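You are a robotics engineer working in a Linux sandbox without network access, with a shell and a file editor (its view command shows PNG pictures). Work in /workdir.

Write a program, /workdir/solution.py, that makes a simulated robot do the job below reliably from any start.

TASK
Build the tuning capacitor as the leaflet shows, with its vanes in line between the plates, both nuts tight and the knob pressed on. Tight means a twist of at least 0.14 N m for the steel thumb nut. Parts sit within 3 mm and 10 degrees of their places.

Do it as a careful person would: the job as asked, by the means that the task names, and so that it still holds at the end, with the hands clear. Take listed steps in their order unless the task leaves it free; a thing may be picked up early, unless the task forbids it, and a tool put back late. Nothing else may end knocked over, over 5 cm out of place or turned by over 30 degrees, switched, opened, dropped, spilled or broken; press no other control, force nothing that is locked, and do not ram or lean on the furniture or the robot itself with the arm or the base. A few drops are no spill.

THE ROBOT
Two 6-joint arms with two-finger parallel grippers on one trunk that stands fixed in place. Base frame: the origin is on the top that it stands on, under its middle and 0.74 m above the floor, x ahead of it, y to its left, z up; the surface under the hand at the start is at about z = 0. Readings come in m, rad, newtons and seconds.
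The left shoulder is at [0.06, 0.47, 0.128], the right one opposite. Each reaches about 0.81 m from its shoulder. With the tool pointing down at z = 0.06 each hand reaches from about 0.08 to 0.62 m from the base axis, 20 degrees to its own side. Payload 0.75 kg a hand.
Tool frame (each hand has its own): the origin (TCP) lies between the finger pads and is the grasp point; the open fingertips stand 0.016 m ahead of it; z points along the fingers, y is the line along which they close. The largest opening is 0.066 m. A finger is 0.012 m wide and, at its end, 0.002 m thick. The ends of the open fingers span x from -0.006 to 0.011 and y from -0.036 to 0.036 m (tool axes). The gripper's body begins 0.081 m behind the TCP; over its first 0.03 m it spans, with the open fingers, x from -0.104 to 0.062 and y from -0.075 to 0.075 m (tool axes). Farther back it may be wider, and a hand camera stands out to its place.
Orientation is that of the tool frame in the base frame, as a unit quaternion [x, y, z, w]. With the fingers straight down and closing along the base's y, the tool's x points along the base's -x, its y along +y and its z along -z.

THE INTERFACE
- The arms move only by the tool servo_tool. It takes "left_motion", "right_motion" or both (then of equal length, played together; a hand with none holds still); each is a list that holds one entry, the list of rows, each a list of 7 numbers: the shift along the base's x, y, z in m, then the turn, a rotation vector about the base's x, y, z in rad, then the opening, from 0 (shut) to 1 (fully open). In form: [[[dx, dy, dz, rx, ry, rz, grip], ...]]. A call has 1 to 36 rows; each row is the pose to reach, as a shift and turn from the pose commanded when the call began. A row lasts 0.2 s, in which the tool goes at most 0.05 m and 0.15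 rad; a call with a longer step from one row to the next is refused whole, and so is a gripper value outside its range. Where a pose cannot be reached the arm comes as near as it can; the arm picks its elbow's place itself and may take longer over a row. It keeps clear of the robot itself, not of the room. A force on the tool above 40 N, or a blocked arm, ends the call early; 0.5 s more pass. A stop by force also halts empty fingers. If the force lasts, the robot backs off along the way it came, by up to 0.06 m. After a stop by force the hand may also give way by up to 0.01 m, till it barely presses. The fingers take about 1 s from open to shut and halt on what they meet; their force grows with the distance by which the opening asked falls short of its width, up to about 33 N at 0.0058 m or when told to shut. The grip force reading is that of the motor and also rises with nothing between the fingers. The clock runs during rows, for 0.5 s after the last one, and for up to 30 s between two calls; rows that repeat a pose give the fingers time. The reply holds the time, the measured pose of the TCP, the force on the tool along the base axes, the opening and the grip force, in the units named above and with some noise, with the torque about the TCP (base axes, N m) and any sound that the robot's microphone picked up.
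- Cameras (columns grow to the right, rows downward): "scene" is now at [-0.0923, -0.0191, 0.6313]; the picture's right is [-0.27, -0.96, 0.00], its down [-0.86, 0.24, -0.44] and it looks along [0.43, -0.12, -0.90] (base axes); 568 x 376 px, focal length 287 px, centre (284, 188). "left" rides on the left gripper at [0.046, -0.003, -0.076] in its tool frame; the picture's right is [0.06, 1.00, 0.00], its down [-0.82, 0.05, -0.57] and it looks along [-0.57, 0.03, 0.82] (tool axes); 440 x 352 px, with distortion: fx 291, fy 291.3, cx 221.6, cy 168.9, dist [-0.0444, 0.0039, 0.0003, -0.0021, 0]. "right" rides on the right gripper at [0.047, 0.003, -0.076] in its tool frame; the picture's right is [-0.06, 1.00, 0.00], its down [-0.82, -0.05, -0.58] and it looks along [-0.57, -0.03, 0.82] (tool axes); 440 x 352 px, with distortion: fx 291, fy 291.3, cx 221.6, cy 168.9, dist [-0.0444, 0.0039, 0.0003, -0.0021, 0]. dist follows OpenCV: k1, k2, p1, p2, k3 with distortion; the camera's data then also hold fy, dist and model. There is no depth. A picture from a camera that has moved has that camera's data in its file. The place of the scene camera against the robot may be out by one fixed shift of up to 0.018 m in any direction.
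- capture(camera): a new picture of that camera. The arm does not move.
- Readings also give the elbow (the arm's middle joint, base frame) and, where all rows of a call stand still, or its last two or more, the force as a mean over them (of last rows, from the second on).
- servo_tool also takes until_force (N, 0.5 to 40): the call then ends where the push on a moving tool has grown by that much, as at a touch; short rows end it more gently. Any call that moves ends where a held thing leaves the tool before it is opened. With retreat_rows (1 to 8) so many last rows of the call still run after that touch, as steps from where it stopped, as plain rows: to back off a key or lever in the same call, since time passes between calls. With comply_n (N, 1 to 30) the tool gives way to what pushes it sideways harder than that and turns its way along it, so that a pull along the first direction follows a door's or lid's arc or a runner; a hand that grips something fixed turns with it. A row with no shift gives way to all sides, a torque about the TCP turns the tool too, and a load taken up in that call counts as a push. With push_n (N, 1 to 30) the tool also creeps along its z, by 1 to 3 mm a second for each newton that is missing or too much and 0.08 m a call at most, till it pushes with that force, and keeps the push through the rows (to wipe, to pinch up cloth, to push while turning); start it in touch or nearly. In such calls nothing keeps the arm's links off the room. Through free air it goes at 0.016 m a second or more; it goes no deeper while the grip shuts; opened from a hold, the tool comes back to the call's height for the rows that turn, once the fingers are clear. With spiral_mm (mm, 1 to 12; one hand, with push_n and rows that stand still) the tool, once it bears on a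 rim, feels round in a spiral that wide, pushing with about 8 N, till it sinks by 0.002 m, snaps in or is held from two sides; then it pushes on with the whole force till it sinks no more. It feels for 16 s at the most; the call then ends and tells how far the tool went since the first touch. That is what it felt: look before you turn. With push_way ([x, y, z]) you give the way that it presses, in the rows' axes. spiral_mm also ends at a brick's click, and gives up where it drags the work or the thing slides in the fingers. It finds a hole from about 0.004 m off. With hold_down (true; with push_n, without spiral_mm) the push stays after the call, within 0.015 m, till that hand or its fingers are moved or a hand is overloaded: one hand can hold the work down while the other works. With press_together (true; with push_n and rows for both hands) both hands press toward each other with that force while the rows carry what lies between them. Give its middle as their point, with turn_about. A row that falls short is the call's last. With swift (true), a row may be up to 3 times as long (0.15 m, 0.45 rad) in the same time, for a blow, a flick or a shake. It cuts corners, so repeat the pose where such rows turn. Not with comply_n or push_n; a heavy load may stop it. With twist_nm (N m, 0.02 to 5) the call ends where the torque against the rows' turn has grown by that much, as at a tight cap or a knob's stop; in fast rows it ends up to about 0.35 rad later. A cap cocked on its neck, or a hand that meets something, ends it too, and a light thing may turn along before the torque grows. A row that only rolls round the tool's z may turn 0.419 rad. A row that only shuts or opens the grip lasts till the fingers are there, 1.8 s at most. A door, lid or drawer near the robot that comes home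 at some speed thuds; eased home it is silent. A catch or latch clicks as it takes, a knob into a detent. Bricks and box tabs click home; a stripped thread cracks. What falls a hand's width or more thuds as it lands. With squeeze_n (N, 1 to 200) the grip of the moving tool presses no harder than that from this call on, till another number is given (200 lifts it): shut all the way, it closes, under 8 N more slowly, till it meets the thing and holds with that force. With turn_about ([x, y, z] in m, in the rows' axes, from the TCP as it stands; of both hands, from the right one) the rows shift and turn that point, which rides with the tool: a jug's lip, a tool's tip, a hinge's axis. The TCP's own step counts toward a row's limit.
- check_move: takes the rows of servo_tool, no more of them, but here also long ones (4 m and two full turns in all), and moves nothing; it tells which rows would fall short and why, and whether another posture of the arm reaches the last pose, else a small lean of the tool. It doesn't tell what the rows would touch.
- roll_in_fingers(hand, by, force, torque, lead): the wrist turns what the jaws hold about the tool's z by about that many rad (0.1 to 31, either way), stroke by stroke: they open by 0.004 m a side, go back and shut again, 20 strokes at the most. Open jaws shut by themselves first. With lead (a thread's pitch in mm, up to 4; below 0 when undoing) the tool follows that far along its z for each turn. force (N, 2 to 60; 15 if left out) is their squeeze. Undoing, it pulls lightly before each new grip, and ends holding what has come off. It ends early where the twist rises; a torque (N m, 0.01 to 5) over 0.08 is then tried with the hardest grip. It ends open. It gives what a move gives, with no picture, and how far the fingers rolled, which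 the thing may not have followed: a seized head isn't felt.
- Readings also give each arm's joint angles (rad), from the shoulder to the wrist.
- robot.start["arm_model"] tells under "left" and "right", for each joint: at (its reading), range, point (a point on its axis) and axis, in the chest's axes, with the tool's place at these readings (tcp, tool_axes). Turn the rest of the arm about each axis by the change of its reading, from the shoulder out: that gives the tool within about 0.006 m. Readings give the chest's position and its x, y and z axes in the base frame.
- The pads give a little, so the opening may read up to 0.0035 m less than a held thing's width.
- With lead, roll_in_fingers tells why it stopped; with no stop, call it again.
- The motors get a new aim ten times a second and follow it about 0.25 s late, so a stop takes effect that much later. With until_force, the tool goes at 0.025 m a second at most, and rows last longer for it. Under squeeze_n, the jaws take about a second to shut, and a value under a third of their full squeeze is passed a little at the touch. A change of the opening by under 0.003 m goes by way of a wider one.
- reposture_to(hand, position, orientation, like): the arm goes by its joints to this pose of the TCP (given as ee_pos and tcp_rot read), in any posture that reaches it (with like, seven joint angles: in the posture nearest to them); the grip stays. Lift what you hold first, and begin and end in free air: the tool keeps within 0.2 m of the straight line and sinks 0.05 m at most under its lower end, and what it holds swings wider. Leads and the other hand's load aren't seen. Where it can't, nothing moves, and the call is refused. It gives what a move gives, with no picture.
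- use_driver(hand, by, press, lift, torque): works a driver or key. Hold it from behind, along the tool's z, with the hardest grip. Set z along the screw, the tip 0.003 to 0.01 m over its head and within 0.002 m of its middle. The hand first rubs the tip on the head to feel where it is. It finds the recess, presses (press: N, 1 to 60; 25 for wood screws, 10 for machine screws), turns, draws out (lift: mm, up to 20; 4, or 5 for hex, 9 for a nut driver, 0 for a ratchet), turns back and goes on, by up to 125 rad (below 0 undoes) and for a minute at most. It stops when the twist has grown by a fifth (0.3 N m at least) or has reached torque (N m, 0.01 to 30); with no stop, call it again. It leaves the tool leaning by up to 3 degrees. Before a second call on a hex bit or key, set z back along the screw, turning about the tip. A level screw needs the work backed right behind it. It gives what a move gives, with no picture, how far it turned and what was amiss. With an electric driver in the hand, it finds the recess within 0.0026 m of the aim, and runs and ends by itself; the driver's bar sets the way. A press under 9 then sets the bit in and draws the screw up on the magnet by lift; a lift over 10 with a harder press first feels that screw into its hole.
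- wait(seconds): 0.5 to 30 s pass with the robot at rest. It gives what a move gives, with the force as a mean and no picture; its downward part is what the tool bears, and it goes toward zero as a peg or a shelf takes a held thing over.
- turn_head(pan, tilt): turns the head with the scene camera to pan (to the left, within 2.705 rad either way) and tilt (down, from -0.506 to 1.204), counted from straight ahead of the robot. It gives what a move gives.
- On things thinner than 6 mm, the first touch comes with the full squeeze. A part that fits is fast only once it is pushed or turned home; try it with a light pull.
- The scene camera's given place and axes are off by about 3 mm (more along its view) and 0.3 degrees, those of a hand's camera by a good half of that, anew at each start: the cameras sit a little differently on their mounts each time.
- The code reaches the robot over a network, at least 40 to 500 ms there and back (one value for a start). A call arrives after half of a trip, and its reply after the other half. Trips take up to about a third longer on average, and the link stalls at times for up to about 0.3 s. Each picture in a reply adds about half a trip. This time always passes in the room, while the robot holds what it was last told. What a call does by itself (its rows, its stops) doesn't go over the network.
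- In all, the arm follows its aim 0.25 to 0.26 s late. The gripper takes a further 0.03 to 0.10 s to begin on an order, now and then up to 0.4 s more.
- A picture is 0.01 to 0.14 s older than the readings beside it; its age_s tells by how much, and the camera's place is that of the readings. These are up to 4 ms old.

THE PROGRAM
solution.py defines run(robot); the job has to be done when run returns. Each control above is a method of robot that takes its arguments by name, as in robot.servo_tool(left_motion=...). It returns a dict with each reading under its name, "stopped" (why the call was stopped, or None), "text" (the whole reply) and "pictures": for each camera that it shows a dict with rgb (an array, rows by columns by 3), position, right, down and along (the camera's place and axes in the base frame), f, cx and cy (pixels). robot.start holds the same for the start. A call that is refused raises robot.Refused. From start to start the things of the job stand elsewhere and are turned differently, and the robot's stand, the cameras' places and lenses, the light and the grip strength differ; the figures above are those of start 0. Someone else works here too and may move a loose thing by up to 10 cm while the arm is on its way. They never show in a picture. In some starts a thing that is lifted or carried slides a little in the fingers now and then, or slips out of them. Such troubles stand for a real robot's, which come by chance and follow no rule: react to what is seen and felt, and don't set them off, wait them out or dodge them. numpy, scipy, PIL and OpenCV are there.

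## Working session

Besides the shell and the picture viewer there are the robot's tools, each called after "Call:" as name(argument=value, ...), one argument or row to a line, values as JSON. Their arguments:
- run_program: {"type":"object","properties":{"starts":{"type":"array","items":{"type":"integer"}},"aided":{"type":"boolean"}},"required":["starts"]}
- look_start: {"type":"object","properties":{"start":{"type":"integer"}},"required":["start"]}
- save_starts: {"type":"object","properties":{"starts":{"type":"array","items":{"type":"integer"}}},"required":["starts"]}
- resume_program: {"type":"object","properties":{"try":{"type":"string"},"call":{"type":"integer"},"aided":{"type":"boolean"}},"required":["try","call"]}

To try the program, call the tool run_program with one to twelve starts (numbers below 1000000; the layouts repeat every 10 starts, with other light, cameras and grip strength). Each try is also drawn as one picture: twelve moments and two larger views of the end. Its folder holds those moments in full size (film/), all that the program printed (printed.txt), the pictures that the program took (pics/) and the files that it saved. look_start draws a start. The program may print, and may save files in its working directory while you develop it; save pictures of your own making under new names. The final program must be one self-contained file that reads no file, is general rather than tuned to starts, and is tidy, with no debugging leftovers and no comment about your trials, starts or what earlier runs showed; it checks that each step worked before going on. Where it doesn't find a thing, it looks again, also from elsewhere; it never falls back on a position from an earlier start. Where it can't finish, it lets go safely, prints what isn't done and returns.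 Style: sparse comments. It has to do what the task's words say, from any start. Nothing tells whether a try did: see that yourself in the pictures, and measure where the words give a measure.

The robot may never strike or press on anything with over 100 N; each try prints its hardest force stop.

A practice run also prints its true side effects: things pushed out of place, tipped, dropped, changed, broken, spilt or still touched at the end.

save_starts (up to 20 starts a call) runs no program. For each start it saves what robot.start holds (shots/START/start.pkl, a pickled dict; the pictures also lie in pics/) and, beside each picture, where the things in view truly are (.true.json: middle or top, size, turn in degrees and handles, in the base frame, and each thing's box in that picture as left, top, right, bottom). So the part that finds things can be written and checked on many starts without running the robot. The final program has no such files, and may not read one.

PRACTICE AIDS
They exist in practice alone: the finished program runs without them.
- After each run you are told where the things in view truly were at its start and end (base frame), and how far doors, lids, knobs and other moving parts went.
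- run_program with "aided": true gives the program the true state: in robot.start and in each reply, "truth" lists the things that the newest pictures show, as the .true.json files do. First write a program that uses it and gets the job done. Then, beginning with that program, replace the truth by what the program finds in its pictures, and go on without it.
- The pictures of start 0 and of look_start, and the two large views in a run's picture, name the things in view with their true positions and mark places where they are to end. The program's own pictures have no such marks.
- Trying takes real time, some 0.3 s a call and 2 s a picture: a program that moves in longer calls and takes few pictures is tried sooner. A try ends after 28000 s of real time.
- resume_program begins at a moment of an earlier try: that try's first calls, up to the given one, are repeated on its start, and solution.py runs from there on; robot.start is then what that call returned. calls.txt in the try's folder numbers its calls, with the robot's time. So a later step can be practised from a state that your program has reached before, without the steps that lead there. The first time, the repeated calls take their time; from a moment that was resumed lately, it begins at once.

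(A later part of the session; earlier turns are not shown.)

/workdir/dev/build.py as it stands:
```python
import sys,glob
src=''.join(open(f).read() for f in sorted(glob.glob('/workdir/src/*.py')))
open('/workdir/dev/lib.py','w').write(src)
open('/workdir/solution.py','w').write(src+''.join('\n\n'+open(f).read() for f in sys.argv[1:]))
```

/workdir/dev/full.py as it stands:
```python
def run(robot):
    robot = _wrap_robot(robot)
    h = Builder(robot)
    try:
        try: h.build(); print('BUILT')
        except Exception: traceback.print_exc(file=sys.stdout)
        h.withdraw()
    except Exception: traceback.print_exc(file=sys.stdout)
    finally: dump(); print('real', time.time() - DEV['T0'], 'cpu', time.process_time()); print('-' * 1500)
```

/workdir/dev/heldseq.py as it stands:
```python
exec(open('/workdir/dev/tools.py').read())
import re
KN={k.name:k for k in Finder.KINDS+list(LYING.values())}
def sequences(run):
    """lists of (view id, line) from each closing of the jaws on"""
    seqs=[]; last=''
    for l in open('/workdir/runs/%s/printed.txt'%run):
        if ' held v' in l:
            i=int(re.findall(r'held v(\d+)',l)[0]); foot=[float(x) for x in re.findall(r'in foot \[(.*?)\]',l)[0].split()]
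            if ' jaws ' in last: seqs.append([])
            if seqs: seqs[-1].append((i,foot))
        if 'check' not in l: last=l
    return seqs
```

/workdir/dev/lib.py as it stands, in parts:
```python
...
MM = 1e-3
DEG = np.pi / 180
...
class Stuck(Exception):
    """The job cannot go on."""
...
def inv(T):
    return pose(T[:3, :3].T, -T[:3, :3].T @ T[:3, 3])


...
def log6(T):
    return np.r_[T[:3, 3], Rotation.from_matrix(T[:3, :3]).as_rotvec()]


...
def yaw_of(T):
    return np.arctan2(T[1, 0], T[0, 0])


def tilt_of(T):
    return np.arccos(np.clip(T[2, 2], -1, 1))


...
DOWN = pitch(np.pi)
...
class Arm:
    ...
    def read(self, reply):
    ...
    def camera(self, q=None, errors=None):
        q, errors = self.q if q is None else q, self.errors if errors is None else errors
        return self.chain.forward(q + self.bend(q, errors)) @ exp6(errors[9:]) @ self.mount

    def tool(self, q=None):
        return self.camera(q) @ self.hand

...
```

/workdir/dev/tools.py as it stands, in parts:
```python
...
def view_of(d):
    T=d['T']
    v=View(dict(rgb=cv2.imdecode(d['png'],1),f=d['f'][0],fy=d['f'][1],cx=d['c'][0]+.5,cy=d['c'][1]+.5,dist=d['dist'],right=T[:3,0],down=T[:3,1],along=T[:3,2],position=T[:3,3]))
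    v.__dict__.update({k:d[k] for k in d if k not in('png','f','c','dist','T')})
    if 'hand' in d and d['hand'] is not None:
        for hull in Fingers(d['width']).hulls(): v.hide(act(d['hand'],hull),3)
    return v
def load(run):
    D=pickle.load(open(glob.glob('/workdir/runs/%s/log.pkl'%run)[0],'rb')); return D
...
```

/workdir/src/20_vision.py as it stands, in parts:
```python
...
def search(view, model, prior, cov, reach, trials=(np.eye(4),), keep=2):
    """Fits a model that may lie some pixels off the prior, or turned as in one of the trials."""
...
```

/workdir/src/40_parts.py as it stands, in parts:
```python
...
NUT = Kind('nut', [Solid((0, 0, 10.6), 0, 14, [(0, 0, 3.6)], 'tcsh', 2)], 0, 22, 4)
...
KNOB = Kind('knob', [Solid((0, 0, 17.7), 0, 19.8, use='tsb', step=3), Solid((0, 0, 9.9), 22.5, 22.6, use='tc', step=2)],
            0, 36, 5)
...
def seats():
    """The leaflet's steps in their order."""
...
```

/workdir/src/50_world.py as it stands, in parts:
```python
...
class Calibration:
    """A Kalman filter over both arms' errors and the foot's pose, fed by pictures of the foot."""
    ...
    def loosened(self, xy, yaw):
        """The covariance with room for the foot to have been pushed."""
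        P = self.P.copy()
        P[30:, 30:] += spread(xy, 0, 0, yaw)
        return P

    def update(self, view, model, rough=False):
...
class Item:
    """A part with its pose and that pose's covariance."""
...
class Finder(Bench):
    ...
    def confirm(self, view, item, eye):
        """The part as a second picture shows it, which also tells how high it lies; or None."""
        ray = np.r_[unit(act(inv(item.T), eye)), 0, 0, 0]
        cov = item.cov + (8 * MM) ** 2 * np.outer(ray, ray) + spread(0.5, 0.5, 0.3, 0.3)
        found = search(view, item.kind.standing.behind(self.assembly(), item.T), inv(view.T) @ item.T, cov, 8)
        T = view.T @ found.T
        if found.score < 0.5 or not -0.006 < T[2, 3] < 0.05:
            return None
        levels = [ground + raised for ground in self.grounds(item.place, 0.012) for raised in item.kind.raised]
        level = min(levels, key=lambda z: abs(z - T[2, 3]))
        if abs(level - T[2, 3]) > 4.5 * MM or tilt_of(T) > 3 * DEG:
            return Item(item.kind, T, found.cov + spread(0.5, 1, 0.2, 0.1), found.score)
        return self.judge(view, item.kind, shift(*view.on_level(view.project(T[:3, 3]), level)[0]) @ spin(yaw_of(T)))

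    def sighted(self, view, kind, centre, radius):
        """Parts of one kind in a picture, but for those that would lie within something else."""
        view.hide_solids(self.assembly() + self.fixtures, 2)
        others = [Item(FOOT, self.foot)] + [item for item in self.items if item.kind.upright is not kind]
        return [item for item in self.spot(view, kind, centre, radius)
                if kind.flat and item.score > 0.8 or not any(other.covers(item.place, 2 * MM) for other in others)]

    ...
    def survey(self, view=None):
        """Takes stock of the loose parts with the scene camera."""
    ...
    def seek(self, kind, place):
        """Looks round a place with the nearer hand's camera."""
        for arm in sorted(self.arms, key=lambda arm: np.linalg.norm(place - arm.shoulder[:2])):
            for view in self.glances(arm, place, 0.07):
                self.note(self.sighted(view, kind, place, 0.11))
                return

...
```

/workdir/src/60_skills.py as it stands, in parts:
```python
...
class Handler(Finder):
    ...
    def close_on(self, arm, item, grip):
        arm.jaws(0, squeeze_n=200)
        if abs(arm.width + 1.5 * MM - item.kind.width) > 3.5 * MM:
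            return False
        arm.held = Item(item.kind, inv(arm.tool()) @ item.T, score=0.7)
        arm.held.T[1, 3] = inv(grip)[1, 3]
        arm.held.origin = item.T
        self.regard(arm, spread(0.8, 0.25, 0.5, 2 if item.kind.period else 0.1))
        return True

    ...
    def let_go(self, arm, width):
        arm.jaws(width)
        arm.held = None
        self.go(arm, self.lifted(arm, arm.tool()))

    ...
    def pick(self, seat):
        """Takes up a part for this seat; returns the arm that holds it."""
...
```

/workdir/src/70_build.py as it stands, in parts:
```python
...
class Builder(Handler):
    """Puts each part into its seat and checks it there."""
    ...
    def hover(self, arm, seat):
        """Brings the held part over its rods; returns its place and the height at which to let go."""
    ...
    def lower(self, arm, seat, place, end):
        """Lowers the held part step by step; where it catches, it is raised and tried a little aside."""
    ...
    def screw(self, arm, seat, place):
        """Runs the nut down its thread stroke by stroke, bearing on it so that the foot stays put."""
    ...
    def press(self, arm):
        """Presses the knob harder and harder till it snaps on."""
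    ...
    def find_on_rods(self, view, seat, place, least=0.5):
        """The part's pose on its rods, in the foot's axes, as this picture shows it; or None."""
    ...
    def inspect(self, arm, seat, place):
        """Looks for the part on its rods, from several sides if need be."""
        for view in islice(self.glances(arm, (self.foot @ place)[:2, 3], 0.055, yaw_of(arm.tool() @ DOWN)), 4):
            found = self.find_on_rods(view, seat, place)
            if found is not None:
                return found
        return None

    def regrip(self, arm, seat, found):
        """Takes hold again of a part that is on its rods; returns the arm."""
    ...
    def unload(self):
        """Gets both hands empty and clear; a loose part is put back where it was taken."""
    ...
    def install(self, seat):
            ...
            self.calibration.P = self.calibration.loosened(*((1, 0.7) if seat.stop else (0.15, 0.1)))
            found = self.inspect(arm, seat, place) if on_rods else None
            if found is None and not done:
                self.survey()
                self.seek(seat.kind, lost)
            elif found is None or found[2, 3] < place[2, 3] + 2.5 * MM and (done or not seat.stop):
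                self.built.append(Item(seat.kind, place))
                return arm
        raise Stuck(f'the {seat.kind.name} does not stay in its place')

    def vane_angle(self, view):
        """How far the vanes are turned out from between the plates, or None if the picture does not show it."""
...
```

```bash
cd /workdir && cat > /tmp/t_misc.py <<'EOF'
exec(open('/workdir/dev/heldseq.py').read())
import time
for run in sys.argv[1:]:
    D=load(run); st=pickle.load(open('/workdir/shots/0/start.pkl','rb'))
    class R: start=st
    h=Builder(R()); states={c:pickle.loads(b) for c,b in D['states'].items()}
    lines=open('/workdir/runs/%s/printed.txt'%run).read().split('\n')
    cur=None; n=[0,0,0]
    for l in lines:
        m=re.search(r'(INSPECT|cal|approach) v(\d+)',l)
        if not m: continue
        d=D['views'][int(m.group(2))]
        if not d['tag']: continue
        c=max(c for c in states if c<=d['call']); S=states[c]
        if c!=cur:
            cur=c; h.calibration=Calibration(h.arms,S['foot']); h.calibration.P=S['P']; h.built=[Item(KN[r[0]],r[1]) for r in S['built']]; h.board=S['board']; h.items=[]; h.homes=[1]
            for a,s in zip(h.arms,S['arms']): a.__dict__.update({k:s[k] for k in ('errors','mount','hand','nominal','balance')})
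        v=view_of(d); v.arm=h.arms[d['side']=='right']; v.T=v.arm.camera(v.q); seat=seats()[20-S['todo']]
        if m.group(1)=='INSPECT':
            f0=h.foot; r=h.find_on_rods(v,seat,seat.T,.33); by=log6(inv(f0)@h.foot)*1e3; n[0]+=1
            if r is None or abs(r[2,3]-seat.T[2,3])>.0018 or np.abs(by/[1,1,1,15,15,15]).max()>1: print(run,d['id'],d['tag'],None if r is None else log6(inv(seat.T)@r)*1e3,'foot by',by[[0,1,5]],'| old',l.split('INSPECT')[1][:50])
            if seat.kind is KNOB:
                h.built.append(Item(KNOB,seat.T)); a=h.vane_angle(v); print('   vanes',a and a/DEG); h.built.pop()
        if m.group(1)=='approach':
            p=np.array([float(x) for x in re.findall(r'\[(.*?)\]',l)[1].split()])*1e-3
            got=h.sighted(v,seat.kind,p[:2],.035); n[1]+=1
            if not got: print(run,d['id'],d['tag'],'nothing; old',l[-60:]); continue
            d2=D['views'][d['id']+1]; v2=view_of(d2); v2.T=v.arm.camera(v2.q)
            r=h.confirm(v2,got[0],v.T[:3,3])
            if r is None or r.score<.6 or min(abs(r.T[2,3]-z) for z in (0,.009,.019))>.0015 or tilt_of(r.T)>.02: print(run,d['id'],d['tag'],got[0].kind.name,got[0].T[:3,3]*1e3,'%.2f'%got[0].score,'->',r and (r.T[:3,3]*1e3,'%.2f tilt %.1f'%(r.score,tilt_of(r.T)/DEG)))
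    print(n)
EOF
time (python3 /tmp/t_misc.py 011_start1 011_start2 > /tmp/h1.txt 2>&1 &  python3 /tmp/t_misc.py 011_start9 011_start5 > /tmp/h2.txt 2>&1; wait); cat /tmp/h1.txt /tmp/h2.txt | cut -c1-190
```

```text
011_start1 22 shaft [ 0.33 -0.01 59.28 -2.41 38.71 -2.54] foot by [-0.02 -0.03  0.08] | old  v22 0.89 n109 [ 0.02  0.19  0.06 -2.66 -9.23  1.4
011_start1 36 plate None foot by [-0.02  0.05 -0.01] | old  v36 1.00 n105 [-0.33 -0.35  0.69  9.24  1.25  1.5
011_start1 49 vane [ 0.27 -0.93  5.53 11.39  3.63 -0.  ] foot by [ 0.06 -0.04  0.23] | old  v49 0.81 n78 [-0.13  0.15  0.38  1.6  11.39  4.68
011_start1 50 sleeve sleeve [ 364.2  -163.67    8.83] 0.89 -> None
011_start1 63 sleeve [-0.24 -0.32  8.65  2.67 -6.75  0.  ] foot by [ 0.    0.02 -0.02] | old  v63 0.93 n54 [ -0.16   0.21   1.18  -5.96 -11.66 
011_start1 88 plate None foot by [-0.01  0.01  0.03] | old  v88 0.99 n105 [-0.05 -0.01  0.86 12.02  6.11 -5.1
011_start1 100 vane None foot by [ 0.01  0.01 -0.01] | old  v100 0.92 n72 [ 0.29  0.13  0.23  0.45 19.39 -1.7
011_start1 122 sleeve None foot by [-0.   -0.01  0.02] | old  v122 0.84 n44 [-0.05 -0.03 -0.4  -5.45 -3.   -0. 
011_start1 134 plate None foot by [-0.04  0.01  0.11] | old  v134 0.99 n107 [-0.25 -0.41  0.3   9.61  3.4  -1.
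011_start1 146 vane None foot by [ 0.02 -0.01  0.07] | old  v146 0.82 n84 [-0.    0.18  0.61 -0.57 50.23 -1.5
011_start1 168 sleeve None foot by [ 0.   -0.01  0.02] | old  v168 0.81 n43 [-0.24 -0.04 -0.74  6.06 -3.16  0. 
011_start1 169 plate plate [337.48 143.63  20.04] 1.00 -> (array([338.59, 144.5 ,  20.65]), '0.94 tilt 0.0')
011_start1 178 plate None foot by [-0.03  0.01  0.09] | old  v178 0.97 n106 [ 0.27 -0.61 -0.02 10.12  8.78 -3.
011_start1 183 sleeve lying sleeve [ 281.55 -195.01    8.33] 0.88 -> (array([ 282.05, -195.19,    6.92]), '0.86 tilt 0.1')
011_start1 196 sleeve None foot by [-0.01 -0.04  0.06] | old  v196 0.98 n44 [-0.21 -0.13 -0.85  7.13 -0.74  0. 
011_start1 207 sleeve [-0.02 -0.06 32.97  0.15 -3.55 -1.49] foot by [ 0.01  0.02 -0.03] | old  v207 0.86 n44 [ 0.05 -0.09 -1.01  1.29 10.53 -0. 
011_start1 217 end plate None foot by [ 0.01  0.03 -0.05] | old  v217 0.94 n123 [ 0.21 -0.08 -0.38 -3.06 -3.41 -2.
011_start1 226 nut [ -0.21   0.1    5.74  13.06 -15.92  -0.  ] foot by [-0.04 -0.12  0.15] | old  v226 0.66 n63 [-0.12  0.01  5.58 14.42 10.11 -0. 
011_start1 227 nut [-0.12  0.39  6.33 -1.83  4.11 -0.  ] foot by [-0.01 -0.03  0.07] | old  v227 0.73 n63 [-0.28 -0.14  5.81 13.06  7.62 -0.0
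011_start1 228 nut [ -0.     0.21   5.22   3.09 -21.6   -0.  ] foot by [-0.   -0.02  0.02] | old  v228 0.71 n63 [-0.17  0.08  4.99 19.93  5.33 -0. 
011_start1 229 nut [ -0.14   0.19   4.28  15.69 -14.28  -0.01] foot by [-0.01 -0.03  0.03] | old  v229 0.72 n63 [-0.05 -0.22  3.74 16.05 10.43 -0.0
011_start1 230 nut [ -0.12  -0.09   3.17  13.43 -11.33   0.  ] foot by [-0.01 -0.03  0.03] | old  v230 0.74 n45 [-0.18  0.06  3.39  0.84 -7.12 -0. 
011_start1 231 nut [-0.29  0.26  2.58  4.11 -6.95 -0.  ] foot by [ 0.   -0.01  0.03] | old  v231 0.66 n63 [-0.22 -0.27  2.4   7.04  6.79 -0. 
011_start1 232 nut [ 0.05  0.16  2.05 -1.1  -1.95  0.  ] foot by [-0.01 -0.03  0.03] | old  v232 0.61 n63 [-0.09  0.03  1.76 18.25  1.88 -0.0
011_start1 235 nut None foot by [0.05 0.03 0.01] | old  v235 0.89 n63 [ 0.18  0.07  0.38 13.58 -4.47  0. 
011_start1 244 nut [ -0.31   0.17   6.53  11.   -20.1   -0.01] foot by [0. 0. 0.] | old  v244 0.71 n63 [ -0.13   0.2    5.81  -7.9  -17.38
011_start1 245 nut [ -0.25   0.26   5.86  11.64 -11.65   0.  ] foot by [0. 0. 0.] | old  v245 0.68 n63 [ -0.11   0.06   4.96  -8.99 -12.97
011_start1 246 nut [ -0.45  -0.08   4.74   2.72 -14.76   0.  ] foot by [0. 0. 0.] | old  v246 0.67 n63 [-0.09  0.2   4.73 -0.76 -9.07  0. 
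011_start1 247 nut [ -0.48   0.29   4.39   6.49 -17.62  -0.01] foot by [0. 0. 0.] | old  v247 0.72 n63 [ -0.21   0.33   3.51 -10.21 -15.84
011_start1 248 nut [ -0.38   0.24   3.37   3.73 -17.81  -0.01] foot by [0. 0. 0.] | old  v248 0.73 n47 [-0.05  0.19  2.6   0.66 -3.96 -0. 
011_start1 249 nut [-0.36  0.36  2.5   0.78 -1.03 -0.  ] foot by [0. 0. 0.] | old  v249 0.71 n47 [ 0.1   0.25  2.05 -3.04 -3.77 -0. 
011_start1 251 nut None foot by [  0.19  -1.46 -15.88] | old  v251 0.79 n49 [-0.76 -0.45 -0.33 22.24 -7.28  0. 
   vanes -0.4931879646520417
   vanes -4.332333010696063
[36, 23, 0]
011_start2 14 shaft shaft [ 331.49 -197.77    9.37] 0.91 -> (array([ 331.89, -199.87,   14.69]), '0.85 tilt 0.3')
011_start2 22 shaft [ 0.38 -0.04 59.43 -2.22 45.33 -2.21] foot by [-0.09 -0.05 -0.09] | old  v22 0.92 n107 [  0.21   0.16  -0.12  -2.48 -14.6 
011_start2 36 plate None foot by [-0.01 -0.02  0.06] | old  v36 1.00 n106 [ 0.44 -0.12  0.14  4.66  1.05 -1.0
011_start2 37 vane vane [ 267.06 -306.36    9.76] 1.00 -> (array([ 267.35, -306.86,   10.99]), '0.96 tilt 0.2')
011_start2 49 vane [ 0.34 -0.85  6.24 10.62  1.77 -0.  ] foot by [0.04 0.01 0.08] | old  v49 0.91 n77 [-0.09 -0.02  0.36  0.65 16.74 -1.68
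011_start2 61 sleeve None foot by [-0.   -0.16  0.15] | old  v61 0.94 n56 [  0.19   0.22   0.65 -11.97   6.62 
011_start2 88 plate None foot by [ 0.01 -0.   -0.02] | old  v88 1.00 n106 [-0.13 -0.01  0.07  6.57  2.9  -0.8
011_start2 93 vane None foot by [0.09 0.09 0.11] | old  v93 0.27 n85 None
011_start2 95 vane [-0.44  0.26 12.02 -2.95 -4.12 -2.66] foot by [-0.02  0.04 -0.06] | old  v95 0.41 n76 None
011_start2 96 vane [-0.08 -0.07 11.66  8.89 -8.26  4.47] foot by [-0.    0.03 -0.03] | old  v96 0.34 n78 None
011_start2 109 vane [ 0.16 -0.52  8.86  5.44  4.49 -0.  ] foot by [ 0. -0. -0.] | old  v109 0.92 n78 [-0.05 -0.    0.47 -0.63 15.85  0.5
011_start2 110 sleeve sleeve [  89.99 -169.98    8.09] 0.85 -> (array([  90.48, -170.13,    7.27]), '0.72 tilt 0.0')
011_start2 131 sleeve None foot by [-0.01 -0.01 -0.02] | old  v131 0.88 n43 [-0.29 -0.12 -0.28  7.22  1.25 -0. 
011_start2 143 plate None foot by [-0.01 -0.    0.02] | old  v143 0.99 n106 [-0.3  -0.12 -0.33  7.64  4.8  -0.
011_start2 155 vane None foot by [0.01 0.01 0.01] | old  v155 0.79 n83 [ 0.23 -0.05  0.31 -3.3  33.32  9.2
011_start2 166 sleeve [-0.57 -0.48 -2.23 -2.69 -7.08 -0.  ] foot by [0.01 0.02 0.01] | old  v166 1.00 n54 [ -0.12  -0.11   0.8    6.04 -14.48
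011_start2 167 sleeve sleeve [  46.24 -288.92   -0.63] 0.94 -> (array([  47.17, -288.55,   -2.27]), '0.67 tilt 0.1')
011_start2 177 sleeve None foot by [ 0.   -0.01  0.01] | old  v177 0.89 n54 [-0.39 -0.18  2.14  7.16  2.42 -0. 
011_start2 187 plate None foot by [-0.  0.  0.] | old  v187 0.97 n105 [-0.03 -0.55 -0.35  8.36  5.07 -5.
011_start2 197 sleeve None foot by [ 0.01 -0.01  0.01] | old  v197 0.98 n43 [-0.2   0.01 -0.47 -3.03 -8.39  0. 
011_start2 207 sleeve [  0.07  -0.17  34.64  -2.71 -10.2   -4.93] foot by [ 0.    0.02 -0.02] | old  v207 0.91 n56 [ 0.23 -0.14  0.98 -7.4   5.36 -0. 
011_start2 218 end plate None foot by [-0.    0.01 -0.02] | old  v218 0.97 n123 [ 0.24  0.4  -0.61 12.48 11.72 -1.
011_start2 219 nut nut [100.14   3.56   8.04] 0.90 -> (array([101.01,   3.44,   7.26]), '0.92 tilt 0.0')
011_start2 227 nut [ 0.01  0.17  5.38  8.51  3.83 -0.  ] foot by [-0.    0.02 -0.05] | old  v227 0.65 n63 [-0.05  0.07  5.07  9.81  4.28 -0. 
011_start2 228 nut [ -0.14   0.29   4.83  12.09 -17.76  -0.01] foot by [-0.01 -0.03 -0.01] | old  v228 0.74 n63 [ -0.3    0.22   4.77  13.18 -10.78
011_start2 229 nut [ -0.29   0.27   3.72   6.42 -19.2    0.01] foot by [-0.01 -0.04  0.  ] | old  v229 0.70 n57 [ -0.36  -0.03   3.45  10.22 -11.85
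011_start2 230 nut [ -0.06   0.42   3.1    4.18 -15.77  -0.  ] foot by [-0.   -0.01 -0.  ] | old  v230 0.70 n63 [ -0.27   0.36   3.01   8.07 -14.01
011_start2 231 nut [ -0.05   0.11   2.    -2.77 -19.81  -0.  ] foot by [ 0.    0.   -0.01] | old  v231 0.68 n47 [-0.01 -0.01  1.75 11.16 -0.19 -0. 
011_start2 234 nut None foot by [ 0.    0.02 -0.  ] | old  v234 0.83 n63 [ 0.21 -0.22  0.43 -3.91  7.84 -0. 
011_start2 245 nut [-0.5  -0.16  6.   11.79 -9.77 -0.  ] foot by [0. 0. 0.] | old  v245 0.59 n54 [ 0.31 -0.22  5.91  4.54 14.7   0. 
011_start2 246 nut [ -0.39   0.33   6.01  10.04 -10.47  -0.01] foot by [0. 0. 0.] | old  v246 0.72 n63 [-0.06 -0.47  5.73  8.41 13.3  -0.0
011_start2 247 nut [ -0.22   0.08   5.18  15.42 -18.12  -0.  ] foot by [0. 0. 0.] | old  v247 0.70 n63 [-0.04 -0.13  5.07  8.89 19.33 -0. 
011_start2 248 nut [ -0.11   0.14   4.67   9.55 -12.65  -0.  ] foot by [0. 0. 0.] | old  v248 0.67 n63 [-0.11 -0.1   4.24 -5.89  8.35  0. 
011_start2 249 nut [-0.27  0.08  3.52 11.42 -9.9   0.  ] foot by [0. 0. 0.] | old  v249 0.77 n63 [ 0.08 -0.15  3.27  3.13 14.8   0. 
011_start2 250 nut [ 0.    0.02  2.4   5.81 -9.52  0.  ] foot by [0. 0. 0.] | old  v250 0.77 n47 [-0.07  0.05  2.22  4.26 13.62  0. 
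011_start2 252 nut None foot by [ 0.    0.01 -0.01] | old  v252 0.83 n49 [  0.06   0.11  -1.   -20.1   -2.26
   vanes 1.2720734892034462
   vanes 1.5534594446830252
[38, 21, 0]
011_start9 22 shaft [ 0.24 -0.   61.42  2.14 31.27  2.02] foot by [ 0.02 -0.07  0.33] | old  v22 0.89 n106 [-0.07 -0.06 -0.3  12.21  0.37 -1.6
011_start9 38 plate None foot by [-0.05  0.03  0.13] | old  v38 1.00 n106 [ 0.55 -0.63  0.62  5.78  3.35 -0.0
011_start9 51 vane None foot by [-0.07 -0.09  0.01] | old  v51 0.81 n78 [-0.3  -0.09 -0.5  -3.39 25.29 -0.6 
011_start9 75 sleeve None foot by [ 0.02 -0.02  0.1 ] | old  v75 1.00 n43 [ 0.16  0.43 -0.34 -9.51  8.43 -0.  
011_start9 88 plate None foot by [0.   0.01 0.01] | old  v88 0.99 n106 [ 0.52 -0.69  0.69  9.17  5.05  0.2
011_start9 100 vane [ 0.22 -0.62  5.88  7.16  3.43 -0.  ] foot by [ 0.   -0.04  0.06] | old  v100 0.83 n78 [-0.15 -0.23  0.03  2.06 26.95 -4.3
011_start9 122 sleeve None foot by [ 0.01 -0.01  0.05] | old  v122 0.86 n44 [-0.03  0.12 -0.11 -0.11  2.89 -0. 
011_start9 134 plate None foot by [-0.01  0.01  0.04] | old  v134 0.98 n106 [ 0.58 -0.26  0.08 10.18  4.24 -1.
011_start9 146 vane None foot by [-0.01 -0.02 -0.03] | old  v146 0.75 n85 [-0.14  0.13  0.14 -6.06 47.39  0.6
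011_start9 168 sleeve None foot by [ 0.01 -0.01  0.05] | old  v168 0.86 n42 [ 0.15 -0.42 -0.14  9.61 -0.37  0. 
011_start9 178 plate None foot by [-0.02  0.    0.05] | old  v178 0.99 n105 [-0.47  0.1  -0.64  3.82  2.89 -1.
011_start9 179 sleeve sleeve [  36.7  -136.46   -0.72] 0.90 -> (array([  38.72, -136.38,   -5.94]), '0.75 tilt 0.0')
011_start9 188 sleeve None foot by [ 0.   -0.03  0.05] | old  v188 0.90 n42 [-0.04 -0.1  -1.13 -1.31 -6.67 -0. 
011_start9 189 sleeve sleeve [  38.99 -179.62   -0.69] 0.93 -> (array([  40.92, -180.07,   -5.07]), '0.82 tilt 0.2')
011_start9 198 sleeve [ 0.13 -0.04 35.03  0.81 -6.47  1.34] foot by [-0.02 -0.01 -0.04] | old  v198 0.79 n54 [-0.34  0.28 -0.24 -2.66  7.58  0. 
011_start9 208 end plate None foot by [ 0.    0.03 -0.04] | old  v208 0.96 n124 [ 0.08 -0.83 -0.8   2.19 -3.16  1.
011_start9 209 nut nut [90.39  6.06  8.2 ] 0.92 -> (array([91.71,  6.38,  7.24]), '0.89 tilt 0.0')
011_start9 217 nut [ 0.12 -0.12  6.06 -1.66  0.02  0.  ] foot by [-0.04 -0.07 -0.02] | old  v217 0.63 n51 [  0.19  -0.11   5.63   0.31 -11.63
011_start9 218 nut [ -0.17   0.02   5.71  11.32 -20.87  -0.  ] foot by [-0.02 -0.07  0.08] | old  v218 0.70 n63 [-0.14  0.15  5.67 -1.54  0.11 -0. 
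011_start9 219 nut [ -0.2    0.09   4.67  15.75 -18.72  -0.  ] foot by [-0.02 -0.05  0.06] | old  v219 0.68 n63 [ -0.23   0.03   4.3   23.14 -10.45
011_start9 220 nut [ 0.1  -0.09  3.68  4.1  -8.62 -0.  ] foot by [-0.02 -0.04 -0.  ] | old  v220 0.84 n46 [ 0.12  0.03  3.44 -3.63 -3.04  0. 
011_start9 221 nut [-0.27  0.    3.02 -4.81 -2.23 -0.  ] foot by [-0.01 -0.05  0.05] | old  v221 0.73 n47 [-0.28 -0.05  2.82 -4.68 -5.32  0. 
011_start9 222 nut [-0.01  0.13  1.95 -8.84 -7.64 -0.  ] foot by [-0.02 -0.04  0.02] | old  v222 0.75 n63 [ -0.1    0.06   1.46  10.35 -25.02
011_start9 224 nut None foot by [ 0.02 -0.02  0.04] | old  v224 0.63 n63 [-0.18 -0.09  0.62  7.74  3.1  -0. 
011_start9 225 nut nut [ 90.19 -52.94   8.79] 0.86 -> (array([ 91.2 , -54.08,   6.68]), '0.98 tilt 0.0')
011_start9 233 nut [ -0.17  -0.33   5.93  11.63 -14.29  -0.  ] foot by [0. 0. 0.] | old  v233 0.66 n63 [ -0.11  -0.18   6.11  -1.2  -13.5 
011_start9 234 nut [ 0.09  0.03  6.1   2.22  4.61 -0.  ] foot by [0. 0. 0.] | old  v234 0.72 n59 [ -0.02  -0.16   5.71 -20.37 -14.64
011_start9 235 nut [  0.    -0.43   4.58   6.99 -23.94   0.  ] foot by [0. 0. 0.] | old  v235 0.68 n63 [ -0.21  -0.3    4.31  -7.26 -19.06
011_start9 236 nut [ -0.09  -0.57   3.79   6.55 -23.86  -0.  ] foot by [0. 0. 0.] | old  v236 0.69 n63 [ -0.27  -0.39   3.74  -9.48 -21.73
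011_start9 237 nut [ 0.06 -0.43  3.06  1.46 -1.35 -0.  ] foot by [0. 0. 0.] | old  v237 0.68 n47 [-0.16 -0.41  2.8  -0.62  1.31  0. 
011_start9 238 nut [ 0.29 -0.68  3.69  9.4   0.58  0.  ] foot by [0. 0. 0.] | old  v238 0.58 n63 [ -0.34  -0.79   3.09  -0.13 -19.86
011_start9 239 nut [ 0.23 -0.68  2.65 18.14 -9.48  0.01] foot by [0. 0. 0.] | old  v239 0.63 n63 [ -0.29  -0.71   2.29   2.23 -21.82
011_start9 240 nut None foot by [0.02 0.03 0.01] | old  v240 0.70 n49 [ -0.61  -0.4   -1.03  15.36 -11.98
   vanes -1.249371259878627
011_start9 241 knob knob [  90.51 -118.59    8.35] 0.87 -> (array([  90.9 , -118.91,    7.21]), '1.00 tilt 0.0')
011_start9 251 knob None foot by [0.02 0.   0.  ] | old  v251 0.14 n80 None
   vanes -5.26655761063495
011_start9 252 knob None foot by [0.03 0.   0.02] | old  v252 0.11 n80 None
   vanes -5.081662663795983
011_start9 253 knob None foot by [-0.02 -0.02 -0.03] | old  v253 0.16 n80 None
   vanes -5.354678494641237
011_start9 254 knob None foot by [-0.   -0.   -0.01] | old  v254 0.13 n80 None
   vanes -5.307498266273986
011_start9 256 knob knob [  90.86 -117.26    8.33] 0.87 -> (array([  91.49, -117.68,    7.19]), '0.98 tilt 0.0')
   vanes -5.406694261261503
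[38, 21, 0]
011_start5 22 shaft [-0.09 -0.01 62.28 -2.08 -5.31  0.36] foot by [-0.03 -0.14  0.53] | old  v22 0.85 n106 [ 0.1  -0.03 -0.32 16.55 -1.45 -2.6
011_start5 36 plate None foot by [-0.02  0.02  0.05] | old  v36 1.00 n105 [ 0.16 -0.32  0.16  4.92  2.69 -2.7
011_start5 49 vane None foot by [-0.01  0.01 -0.11] | old  v49 0.90 n72 [-0.12  0.07 -0.24 -4.18 19.88 -6.18
011_start5 86 plate None foot by [-0.05  0.01  0.11] | old  v86 0.99 n106 [ 0.3  -0.1  -0.11  1.84  7.01 -2.8
011_start5 99 vane [ 0.11 -0.51  8.23  5.86  1.12 -0.  ] foot by [-0.02 -0.11  0.11] | old  v99 0.86 n79 [-0.2  -0.05 -0.18  1.67 25.49 -9.88
011_start5 111 sleeve sleeve [ 393.69 -321.79   -0.1 ] 0.96 -> (array([ 393.36, -322.73,    1.58]), '0.73 tilt 0.1')
011_start5 121 sleeve None foot by [-0.02 -0.01 -0.03] | old  v121 0.90 n42 [ 0.    0.32  0.26 -0.69 -3.58 -0. 
011_start5 133 plate None foot by [-0.07  0.02  0.17] | old  v133 0.97 n106 [ 0.49 -0.39 -0.32  6.4   4.85 -3.
011_start5 135 vane vane [ 270.44 -297.28   10.54] 1.00 -> (array([ 270.77, -298.16,   12.06]), '0.97 tilt 0.4')
011_start5 168 sleeve None foot by [-0.01 -0.02  0.  ] | old  v168 0.91 n43 [ 0.37 -0.05 -0.38  7.04  4.52 -0. 
011_start5 178 plate None foot by [-0.05  0.01  0.12] | old  v178 0.99 n106 [ 0.04 -0.42 -0.38  5.02  6.73 -2.
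011_start5 188 sleeve None foot by [ 0.01 -0.03  0.07] | old  v188 0.87 n55 [-0.12  0.14  1.21 -1.12  8.26 -0. 
011_start5 202 sleeve [ -0.03  -0.17  33.57  -1.23 -13.29  -2.69] foot by [ 0.    0.02 -0.05] | old  v202 0.82 n55 [-0.32  0.07  0.35 -4.65  7.85  0. 
011_start5 213 end plate None foot by [-0.01  0.01 -0.07] | old  v213 0.97 n123 [ 0.77 -0.34 -0.46 -0.96 -7.71 -5.
011_start5 214 nut nut [99.74  9.56  7.8 ] 0.92 -> (array([100.76,   9.48,   6.81]), '0.90 tilt 0.0')
011_start5 224 nut [  0.24  -0.09   4.7    1.11 -15.5    0.  ] foot by [ 0.06  0.08 -0.16] | old  v224 0.60 n59 [-0.06 -0.11  3.8   8.38  2.28 -0. 
011_start5 225 nut [-0.29  0.62  4.4   6.57 -6.25 -0.01] foot by [ 0.03  0.05 -0.1 ] | old  v225 0.71 n63 [-0.43  0.24  3.86  1.9  -3.49  0. 
011_start5 226 nut [ -0.45   0.09   2.96   4.01 -13.95  -0.  ] foot by [-0.01 -0.02  0.01] | old  v226 0.66 n62 [-0.31 -0.09  2.88  6.45 -6.55 -0. 
011_start5 227 nut [-0.08  0.22  2.41  5.89 11.   -0.  ] foot by [ 0.01  0.01 -0.04] | old  v227 0.59 n63 [-0.26  0.09  2.07 12.03 -6.55 -0. 
011_start5 230 nut [-0.08  0.39  1.85  2.02 -4.85  0.  ] foot by [-0.   -0.01  0.01] | old  v230 0.63 n47 [ -0.15  -0.13  -0.17  18.78 -11.23
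011_start5 232 nut nut [ 99.28 -49.64   8.53] 0.94 -> (array([100.2 , -49.92,   6.97]), '1.00 tilt 0.0')
011_start5 240 nut [ -0.34   0.36   6.83 -10.28 -26.66   0.  ] foot by [0. 0. 0.] | old  v240 0.53 n58 [  0.22   0.25   6.98 -21.76  -3.49
011_start5 241 nut [ -0.6    0.07   4.08  -1.23 -10.08   0.  ] foot by [0. 0. 0.] | old  v241 0.50 n63 [-0.04  0.51  4.93 -8.49 -7.44 -0. 
011_start5 242 nut [ -0.49   0.3    3.81   3.38 -13.76  -0.  ] foot by [0. 0. 0.] | old  v242 0.53 n63 [-0.07  0.43  3.8  -0.76 -4.49 -0. 
011_start5 243 nut [ -0.68   0.44   4.09   9.98 -15.09   0.01] foot by [0. 0. 0.] | old  v243 0.62 n63 [-0.23  0.68  3.23 -3.03 -8.21 -0. 
011_start5 244 nut [ -0.58   0.16   2.29   0.46 -13.62  -0.01] foot by [0. 0. 0.] | old  v244 0.59 n47 [-0.3   0.26  1.72 -2.03 -7.34 -0. 
011_start5 247 nut [-0.26 -0.23  0.63  3.7  -2.88 -0.  ] foot by [ 3.24 -0.18 18.9 ] | old  v247 0.21 n63 None
011_start5 252 nut [-0.25 -0.17  0.19  5.58  7.5   0.  ] foot by [ 5.79  0.59 54.28] | old  v252 0.25 n63 None
[48, 20, 0]
real	0m56.421s
user	1m48.086s
sys	0m0.475s
```

```bash
cd /workdir && sed -i 's/not -0.006 < T\[2, 3\] < 0.05/not -0.011 < T[2, 3] < 0.05/; s/abs(level - T\[2, 3\]) > 4.5 \* MM/abs(level - T[2, 3]) > 6.5 * MM/' src/50_world.py && python3 - <<'EOF'
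s=open('/tmp/t_misc.py').read()
s=s.replace("c<=d['call']","c<d['call']").replace("(INSPECT|cal|approach)","(INSPECT)").replace("if r is None or abs(r[2,3]-seat.T[2,3])>.0018 or","if r is None or (abs(r[2,3]-seat.T[2,3])>.0018 and seat.kind is not NUT) or")
open('/tmp/t_misc.py','w').write(s)
EOF
(python3 /tmp/t_misc.py 011_start1 011_start2 011_start3 011_start4 > /tmp/h1.txt 2>&1 &  python3 /tmp/t_misc.py 011_start9 011_start5 011_start6 011_start0 > /tmp/h2.txt 2>&1; wait); cat /tmp/h1.txt /tmp/h2.txt | tr -s ' ' | cut -c1-150 | head -70
```

```text
011_start1 251 nut [-0.1 0.15 0.41 0.78 14.55 0. ] foot by [ 0.19 -1.46 -15.88] | old v251 0.79 n49 [-0.76 -0.45 -0.33 22.24 -7.28 0. 
 vanes -5.223879501810415
[36, 0, 0]
011_start2 93 vane None foot by [0.09 0.09 0.11] | old v93 0.27 n85 None
011_start2 95 vane [ -0.04 -0.2 2.84 1.84 -12.51 30.35] foot by [-0.02 0.04 -0.06] | old v95 0.41 n76 None
011_start2 96 vane [-0.39 -0.06 12.27 3.09 -9.25 0.15] foot by [-0. 0.03 -0.03] | old v96 0.34 n78 None
 vanes 1.5215662067194893
[38, 0, 0]
011_start3 210 sleeve None foot by [0.03 0.04 0.04] | old v210 0.23 n57 None
011_start3 211 sleeve None foot by [-0.02 0.03 -0.12] | old v211 0.15 n57 None
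011_start3 212 sleeve None foot by [0.03 0.01 0.05] | old v212 0.24 n73 None
011_start3 213 sleeve None foot by [0.02 0.02 0.02] | old v213 0.25 n72 None
011_start3 223 sleeve None foot by [ 0. -0.01 0.02] | old v223 0.22 n55 None
011_start3 224 sleeve None foot by [ 0.02 0.07 -0.03] | old v224 0.17 n72 None
011_start3 225 sleeve None foot by [0.01 0.01 0.01] | old v225 0.24 n62 None
011_start3 226 sleeve None foot by [-0. 0.02 -0.02] | old v226 0.26 n72 None
011_start3 252 sleeve None foot by [-0. 0. -0.02] | old v252 0.18 n73 None
011_start3 253 sleeve None foot by [ 0. 0.01 -0.03] | old v253 0.13 n58 None
011_start3 254 sleeve None foot by [0.03 0.04 0.01] | old v254 0.25 n57 None
011_start3 255 sleeve None foot by [-0. 0.01 -0.01] | old v255 0.27 n72 None
011_start3 308 nut None foot by [-1.8 0.54 -7.16] | old v308 0.15 n63 None
011_start3 309 nut None foot by [ 0.11 -0.03 -0.78] | old v309 0.15 n63 None
011_start3 310 nut None foot by [ 0. -0.01 -0.22] | old v310 0.18 n51 None
011_start3 311 nut None foot by [ 0.03 -0.05 -0.11] | old v311 0.22 n51 None
011_start3 333 nut None foot by [0. 0. 0.] | old v333 0.18 n17 None
011_start3 334 nut [ -0.17 0.23 5.17 -11.41 -9.59 0. ] foot by [ -19.66 16.83 -132.81] | old v334 0.32 n63 None
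011_start3 346 knob None foot by [ -19.86 16.5 -132.14] | old v346 0.07 n80 None
 vanes -0.3326374811075846
011_start3 347 knob None foot by [-0.08 0.09 0.26] | old v347 0.09 n80 None
 vanes -0.12091025769565701
011_start3 348 knob None foot by [-0.02 0.08 -0.29] | old v348 0.16 n80 None
 vanes -0.29267000409064087
011_start3 349 knob None foot by [-0.03 -0.01 -0.03] | old v349 0.16 n80 None
 vanes -0.158661816733665
011_start3 359 knob None foot by [0.01 0.01 0.21] | old v359 0.09 n80 None
 vanes -0.222662052421372
011_start3 360 knob None foot by [0. 0.01 0.02] | old v360 0.09 n80 None
 vanes -0.0015962052047567533
011_start3 361 knob None foot by [ 0. 0.04 -0.04] | old v361 0.16 n80 None
 vanes -0.19795587430535153
011_start3 362 knob None foot by [-0.01 0. -0.05] | old v362 0.17 n80 None
 vanes -0.03031142721912329
011_start3 372 knob None foot by [0. 0.01 0.12] | old v372 0.10 n80 None
 vanes -0.14508562916315182
011_start3 373 knob None foot by [ 0. -0.01 0. ] | old v373 0.11 n80 None
 vanes 0.01915830858071333
011_start3 374 knob None foot by [-0. 0.01 -0.06] | old v374 0.14 n80 None
 vanes -0.08276543190448296
011_start3 375 knob None foot by [-0.01 0. 0.03] | old v375 0.15 n80 None
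 vanes 0.07319833131050053
011_start3 385 knob None foot by [-0.01 -0. 0.05] | old v385 0.09 n80 None
 vanes -0.16300524304436073
011_start3 386 knob None foot by [0. 0.01 0.05] | old v386 0.10 n80 None
 vanes 0.09734258605568792
011_start3 387 knob None foot by [-0.01 -0.01 -0.09] | old v387 0.17 n80 None
 vanes -0.1966147548372856
011_start3 388 knob None foot by [-0.01 -0.01 -0.03] | old v388 0.16 n80 None
 vanes 0.08818573091385408
011_start3 398 knob None foot by [-0. -0.01 0.06] | old v398 0.10 n80 None
 vanes -0.03318056443064996
011_start3 399 knob None foot by [-0. -0. 0.01] | old v399 0.09 n80 None
 vanes 0.15774474532695026
011_start3 400 knob None foot by [-0. 0.01 0.04] | old v400 0.15 n80 None
 vanes -0.025682940575197565
011_start3 401 knob None foot by [-0. 0. 0.04] | old v401 0.16 n80 None
 vanes 0.16219206549482726
[66, 0, 0]
011_start4 27 plate [ 0.34 -0.04 82.95 -5.07 10.57 -0.57] foot by [ 0.01 -0.08 0.38] | old v27 0.37 n89 None
011_start4 28 plate [-0.59 0.02 23.54 -0.31 11.82 -0.86] foot by [-0.03 -0.03 0.08] | old v28 0.37 n94 None
011_start4 29 plate [-0.19 0.04 67.57 0.92 -8.66 2.04] foot by [-0.01 -0.02 0.07] | old v29 0.38 n86 None
```

```bash
cd /workdir && grep -B22 -m1 "INSPECT v210" runs/011_start3/printed.txt | tr -s ' ' | cut -c1-140;  grep -B14 -m1 "INSPECT v251" runs/011_start9/printed.txt | tr -s ' ' | cut -c1-140; grep -n "install" -A32 /tmp/src_011/70_build.py | sed -n 1,45p
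```

```text
[761 982s] held v198 0.50 w13.0 at [ 2.27 -0.05 19.23] by [-0.06 -0.44 -0. -1.63 2.65 -0.01] in foot [ 11.12 55.58 108.62]
[762 984s] move z 115.2 miss [ 0.11 0.37 0.84 3.09 -3.15 -3.63] F [1.3 2.4 4.7]
[763 984s] held v199 0.51 w13.0 at [ 2.31 0.05 19.24] by [ 0.04 0.1 0.01 0.98 1.24 -0.01] in foot [10.93 56.19 86.45]
[764 986s] move z 111.9 miss [-0.08 0.72 0.59 1.72 -2.33 -2.81] F [0.5 1.9 5.1]
[765 986s] held v200 0.80 w13.0 at [ 1.67 -0.08 21.23] by [-0.64 -0.13 1.99 2.9 46.34 -0.06] in foot [11.76 56.2 81.98]
[766 987s] jaws 19.6 force 0.0
[770 992s] cal v201 True 0.83 n151 cost 1.8 top moved [-0.13 -0.13 -0.02]
[770 992s] INSPECT v201 0.84 n44 [-0.08 0.03 -1.16 -7.65 -5.8 0. ]
[770 992s] STEP 15 sleeve
[770 992s] CHECKPOINT 770
[775 1003s] approach v202 right [ 387.21 -254.91 0. ] ('sleeve', np.float32(0.89), array([ 375.86, -251.96, 0.26]), 0)
[776 1006s] jaws 23.3 force 0.1
[779 1014s] survey end plate(335,-65,1.00) knob(99,-118,1.00) sleeve(387,-254,0.90) nut(108,-5,1.00) nut(99,-53,1.00) nut(474,-207,0.86)
[783 1026s] approach v204 right [ 387.91 -254.73 0. ] ('sleeve', np.float32(0.88), array([ 375.38, -252.06, 0.17]), 0)
[784 1028s] jaws 23.5 force 0.2
[787 1036s] survey end plate(335,-65,1.00) knob(99,-118,1.00) sleeve(387,-254,0.90) nut(108,-5,1.00) nut(99,-53,1.00) nut(474,-207,0.86)
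[791 1053s] approach v206 right [ 387.56 -254.48 0. ] ('sleeve', np.float32(0.88), array([ 375.5 , -252.06, 0.22]), 0)
[792 1056s] jaws 23.1 force 0.0
[800 1071s] approach v208 right [ 379.06 -251.89 8.58] ('sleeve', np.float32(0.86), array([ 376.21, -250.33, 0.39]), 0)
[801 1073s] jaws 23.2 force 0.1
no sleeve could be picked up
[808 1085s] cal v210 True 0.94 n111 cost 0.7 top moved [-0.01 -0.11 -0.01]
[808 1085s] INSPECT v210 0.23 n57 None
[1085 1736s] !! servo_tool None ['heard: snap']
[1085 1736s] move z 136.3 miss [ 0.73 -0.56 4.33 7.38 -0.72 -3.78] F [-0.9 -1. 8.8]
[1086 1739s] move z 136.2 miss [ 1.02 -0.4 7.23 9.76 -6.18 0.88] F [ 1.5 0.3 14.2]
[1087 1741s] move z 136.0 miss [ 1.04 -0.54 10. 13. -7.18 0.71] F [ 2.7 0.8 18.7]
[1088 1744s] move z 135.7 miss [ 1.11 -0.32 12.76 19.86 -6.33 3.59] F [ 0.6 -3.1 17.5]
[1089 1744s] held v249 0.86 w33.4 at [ 2.12 0.05 21.21] by [-0.02 0.14 -0.06 2.59 -2.58 0.03] in foot [-15.79 -0.09 105.85]
[1090 1746s] move z 137.4 miss [ 1.14 0.09 1.6 8.49 -6.31 2.83] F [ -1.7 -11.4 -6.2]
the knob does not go home
[1091 1748s] !! servo_tool None ['heard: pop']
[1092 1748s] held v250 0.87 w32.0 at [ 2.23 -0.02 21.12] by [ 0.12 -0.08 -0.09 0.31 -1.95 -0.01] in foot [-15.62 0.78 144.6 ]
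[1094 1755s] settle n=0 miss 1.06 dz -0.4
[1095 1757s] move z 29.2 miss [ 1.14 1.11 0.5 -3.59 1.44 -1.25] F [0.4 1.8 5.7]
[1096 1759s] jaws 45.3 force 0.2
[1100 1765s] cal v251 True 0.70 n121 cost 0.2 top moved [-0.03 -0.04 -0.01]
[1100 1765s] INSPECT v251 0.14 n80 None
172:    def install(self, seat):
173-        """Takes a part to its seat, and after a mishap goes on with what is found."""
174-        arm, place, found = self.arms[1], seat.T, None
175-        for _ in range(5):
176-            done = False
177-            try:
178-                if found is None:
179-                    arm = self.pick(seat)
180-                    place, end = self.hover(arm, seat)
181-                else:
182-                    arm, place, end = self.regrip(arm, seat, found)
183-                self.lower(arm, seat, place, end)
184-                if seat.kind is NUT:
185-                    self.screw(arm, seat, place)
186-                if seat.kind is KNOB:
187-                    self.press(arm, seat, place)
188-                self.let_go(arm, seat.kind.width + 6 * MM)
189-                done = True
190-            except Trouble as trouble:
191-                print(trouble)
192-                self.unload()
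193-            found = self.inspect(arm, seat, place)
194-            if done if found is None else found[2, 3] < place[2, 3] + 3 * MM and (done or not seat.stop):
195-                self.built.append(Item(seat.kind, place, None))
196-                return
197-            if found is None:
198-                self.survey(anywhere=True)
199-        raise Trouble(f'the {seat.kind.name} is not in its place')
200-
201-    def prepare(self):
202-        views = self.calibrate()
203-        self.survey()
204-        for arm in self.arms:
--
209:            self.install(self.todo[0])
210-            self.todo.pop(0)
211-        for arm in self.arms:
212-            self.park(arm)
```

```bash
cd /workdir && python3 - <<'EOF'
p='src/70_build.py'; s=open(p).read()
old=s[s.index("        arm, place, found = self.arms[1], seat.T, None\n"):s.index("        raise Stuck(f'the {seat.kind.name} does not stay in its place')")]
new='''        arm, place, found = self.arms[1], seat.T, None
        for _ in range(6):
            done, on_rods = False, found is not None
            try:
                if on_rods:
                    arm, end = self.regrip(arm, seat, found), max(seat.stop, place[2, 3] + MM)
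                else:
                    arm = self.pick(seat)
                    place, end = self.hover(arm, seat)
                on_rods = True
                self.lower(arm, seat, place, end)
                if seat.kind is NUT:
                    self.screw(arm, seat, place)
                if seat.kind is KNOB:
                    self.press(arm)
                self.let_go(arm, seat.kind.width + 8 * MM)
                done = True
            except Trouble as trouble:
                print(trouble)
                arm = next((other for other in self.arms if other.held), arm)
            last = arm.tool()[:2, 3]
            self.unload()
            self.calibration.P = self.calibration.loosened(*((1, 0.7) if seat.stop else (0.15, 0.1)))
            found = self.inspect(arm, seat, place) if on_rods else None
            if found is None:
                self.survey()
                self.seek(seat.kind, last)
            elif found[2, 3] < place[2, 3] + 2.5 * MM and (done or not seat.stop):
                self.built.append(Item(seat.kind, place))
                return arm
'''
s=s.replace(old,new).replace("yaw_of(arm.tool() @ DOWN)), 4):","yaw_of(arm.tool() @ DOWN)), 6):")
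open(p,'w').write(s)
p='src/60_skills.py'; s=open(p).read()
s=s.replace("inv(arm.tool()) @ item.T, score=0.7)","inv(arm.tool()) @ item.T)")
open(p,'w').write(s)
EOF
grep -n "def unload" -A16 src/70_build.py; HOOKS=1 python3 dev/dry.py 4 > /tmp/dry4.txt 2>&1; tail -3 /tmp/dry4.txt; grep -c . /tmp/dry4.txt; grep -v "^\[" /tmp/dry4.txt | grep -v "grasp\|put end\|cpu" | head
```

```text
177:    def unload(self):
178-        """Gets both hands empty and clear; a loose part is put back where it was taken."""
179-        for arm in self.arms:
180-            held = arm.held
181-            if held and held.origin is not None and arm.width > held.kind.width - 6 * MM:
182-                try:
183-                    self.go(arm, self.lifted(arm, arm.tool()), speed=0.08)
184-                    self.regard(arm)
185-                    self.set_down(arm, held.origin @ inv(held.T))
186-                except Trouble as trouble:
187-                    print(trouble)
188-            if arm.held or arm.tool()[2, 3] < self.CEILING:
189-                self.let_go(arm, max(arm.width, held.kind.width if held else 0) + 8 * MM)
190-
191-    def install(self, seat):
192-        """Takes a part to its seat, and after a mishap goes on with what is found; returns the arm."""
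193-        arm, place, found = self.arms[1], seat.T, None
[0 0s]   cal v253 True 0.90 n60 cost 0.0 top moved [0. 0. 0.] 
[0 0s]   NOTE VANES v253 0.90 n60 0
DONE sim 1135.9000000000037 worst swing 0.0004665550373961075
644
   set down [ 256.72 -212.7    30.23] [ 1.35  0.07  2.58 -1.58  0.75  2.48]
 [ 0. -0.  0. -0. -0.  0.] in foot [-35.26 -37.02 143.02]
DONE sim 1135.9000000000037 worst swing 0.0004665550373961075
```

```bash
cd /workdir && python3 dev/build.py dev/hooks.py dev/full.py && python3 -c "import solution" && rm -rf /tmp/src_013 && cp -r src /tmp/src_013
```

```text
(no output)
```

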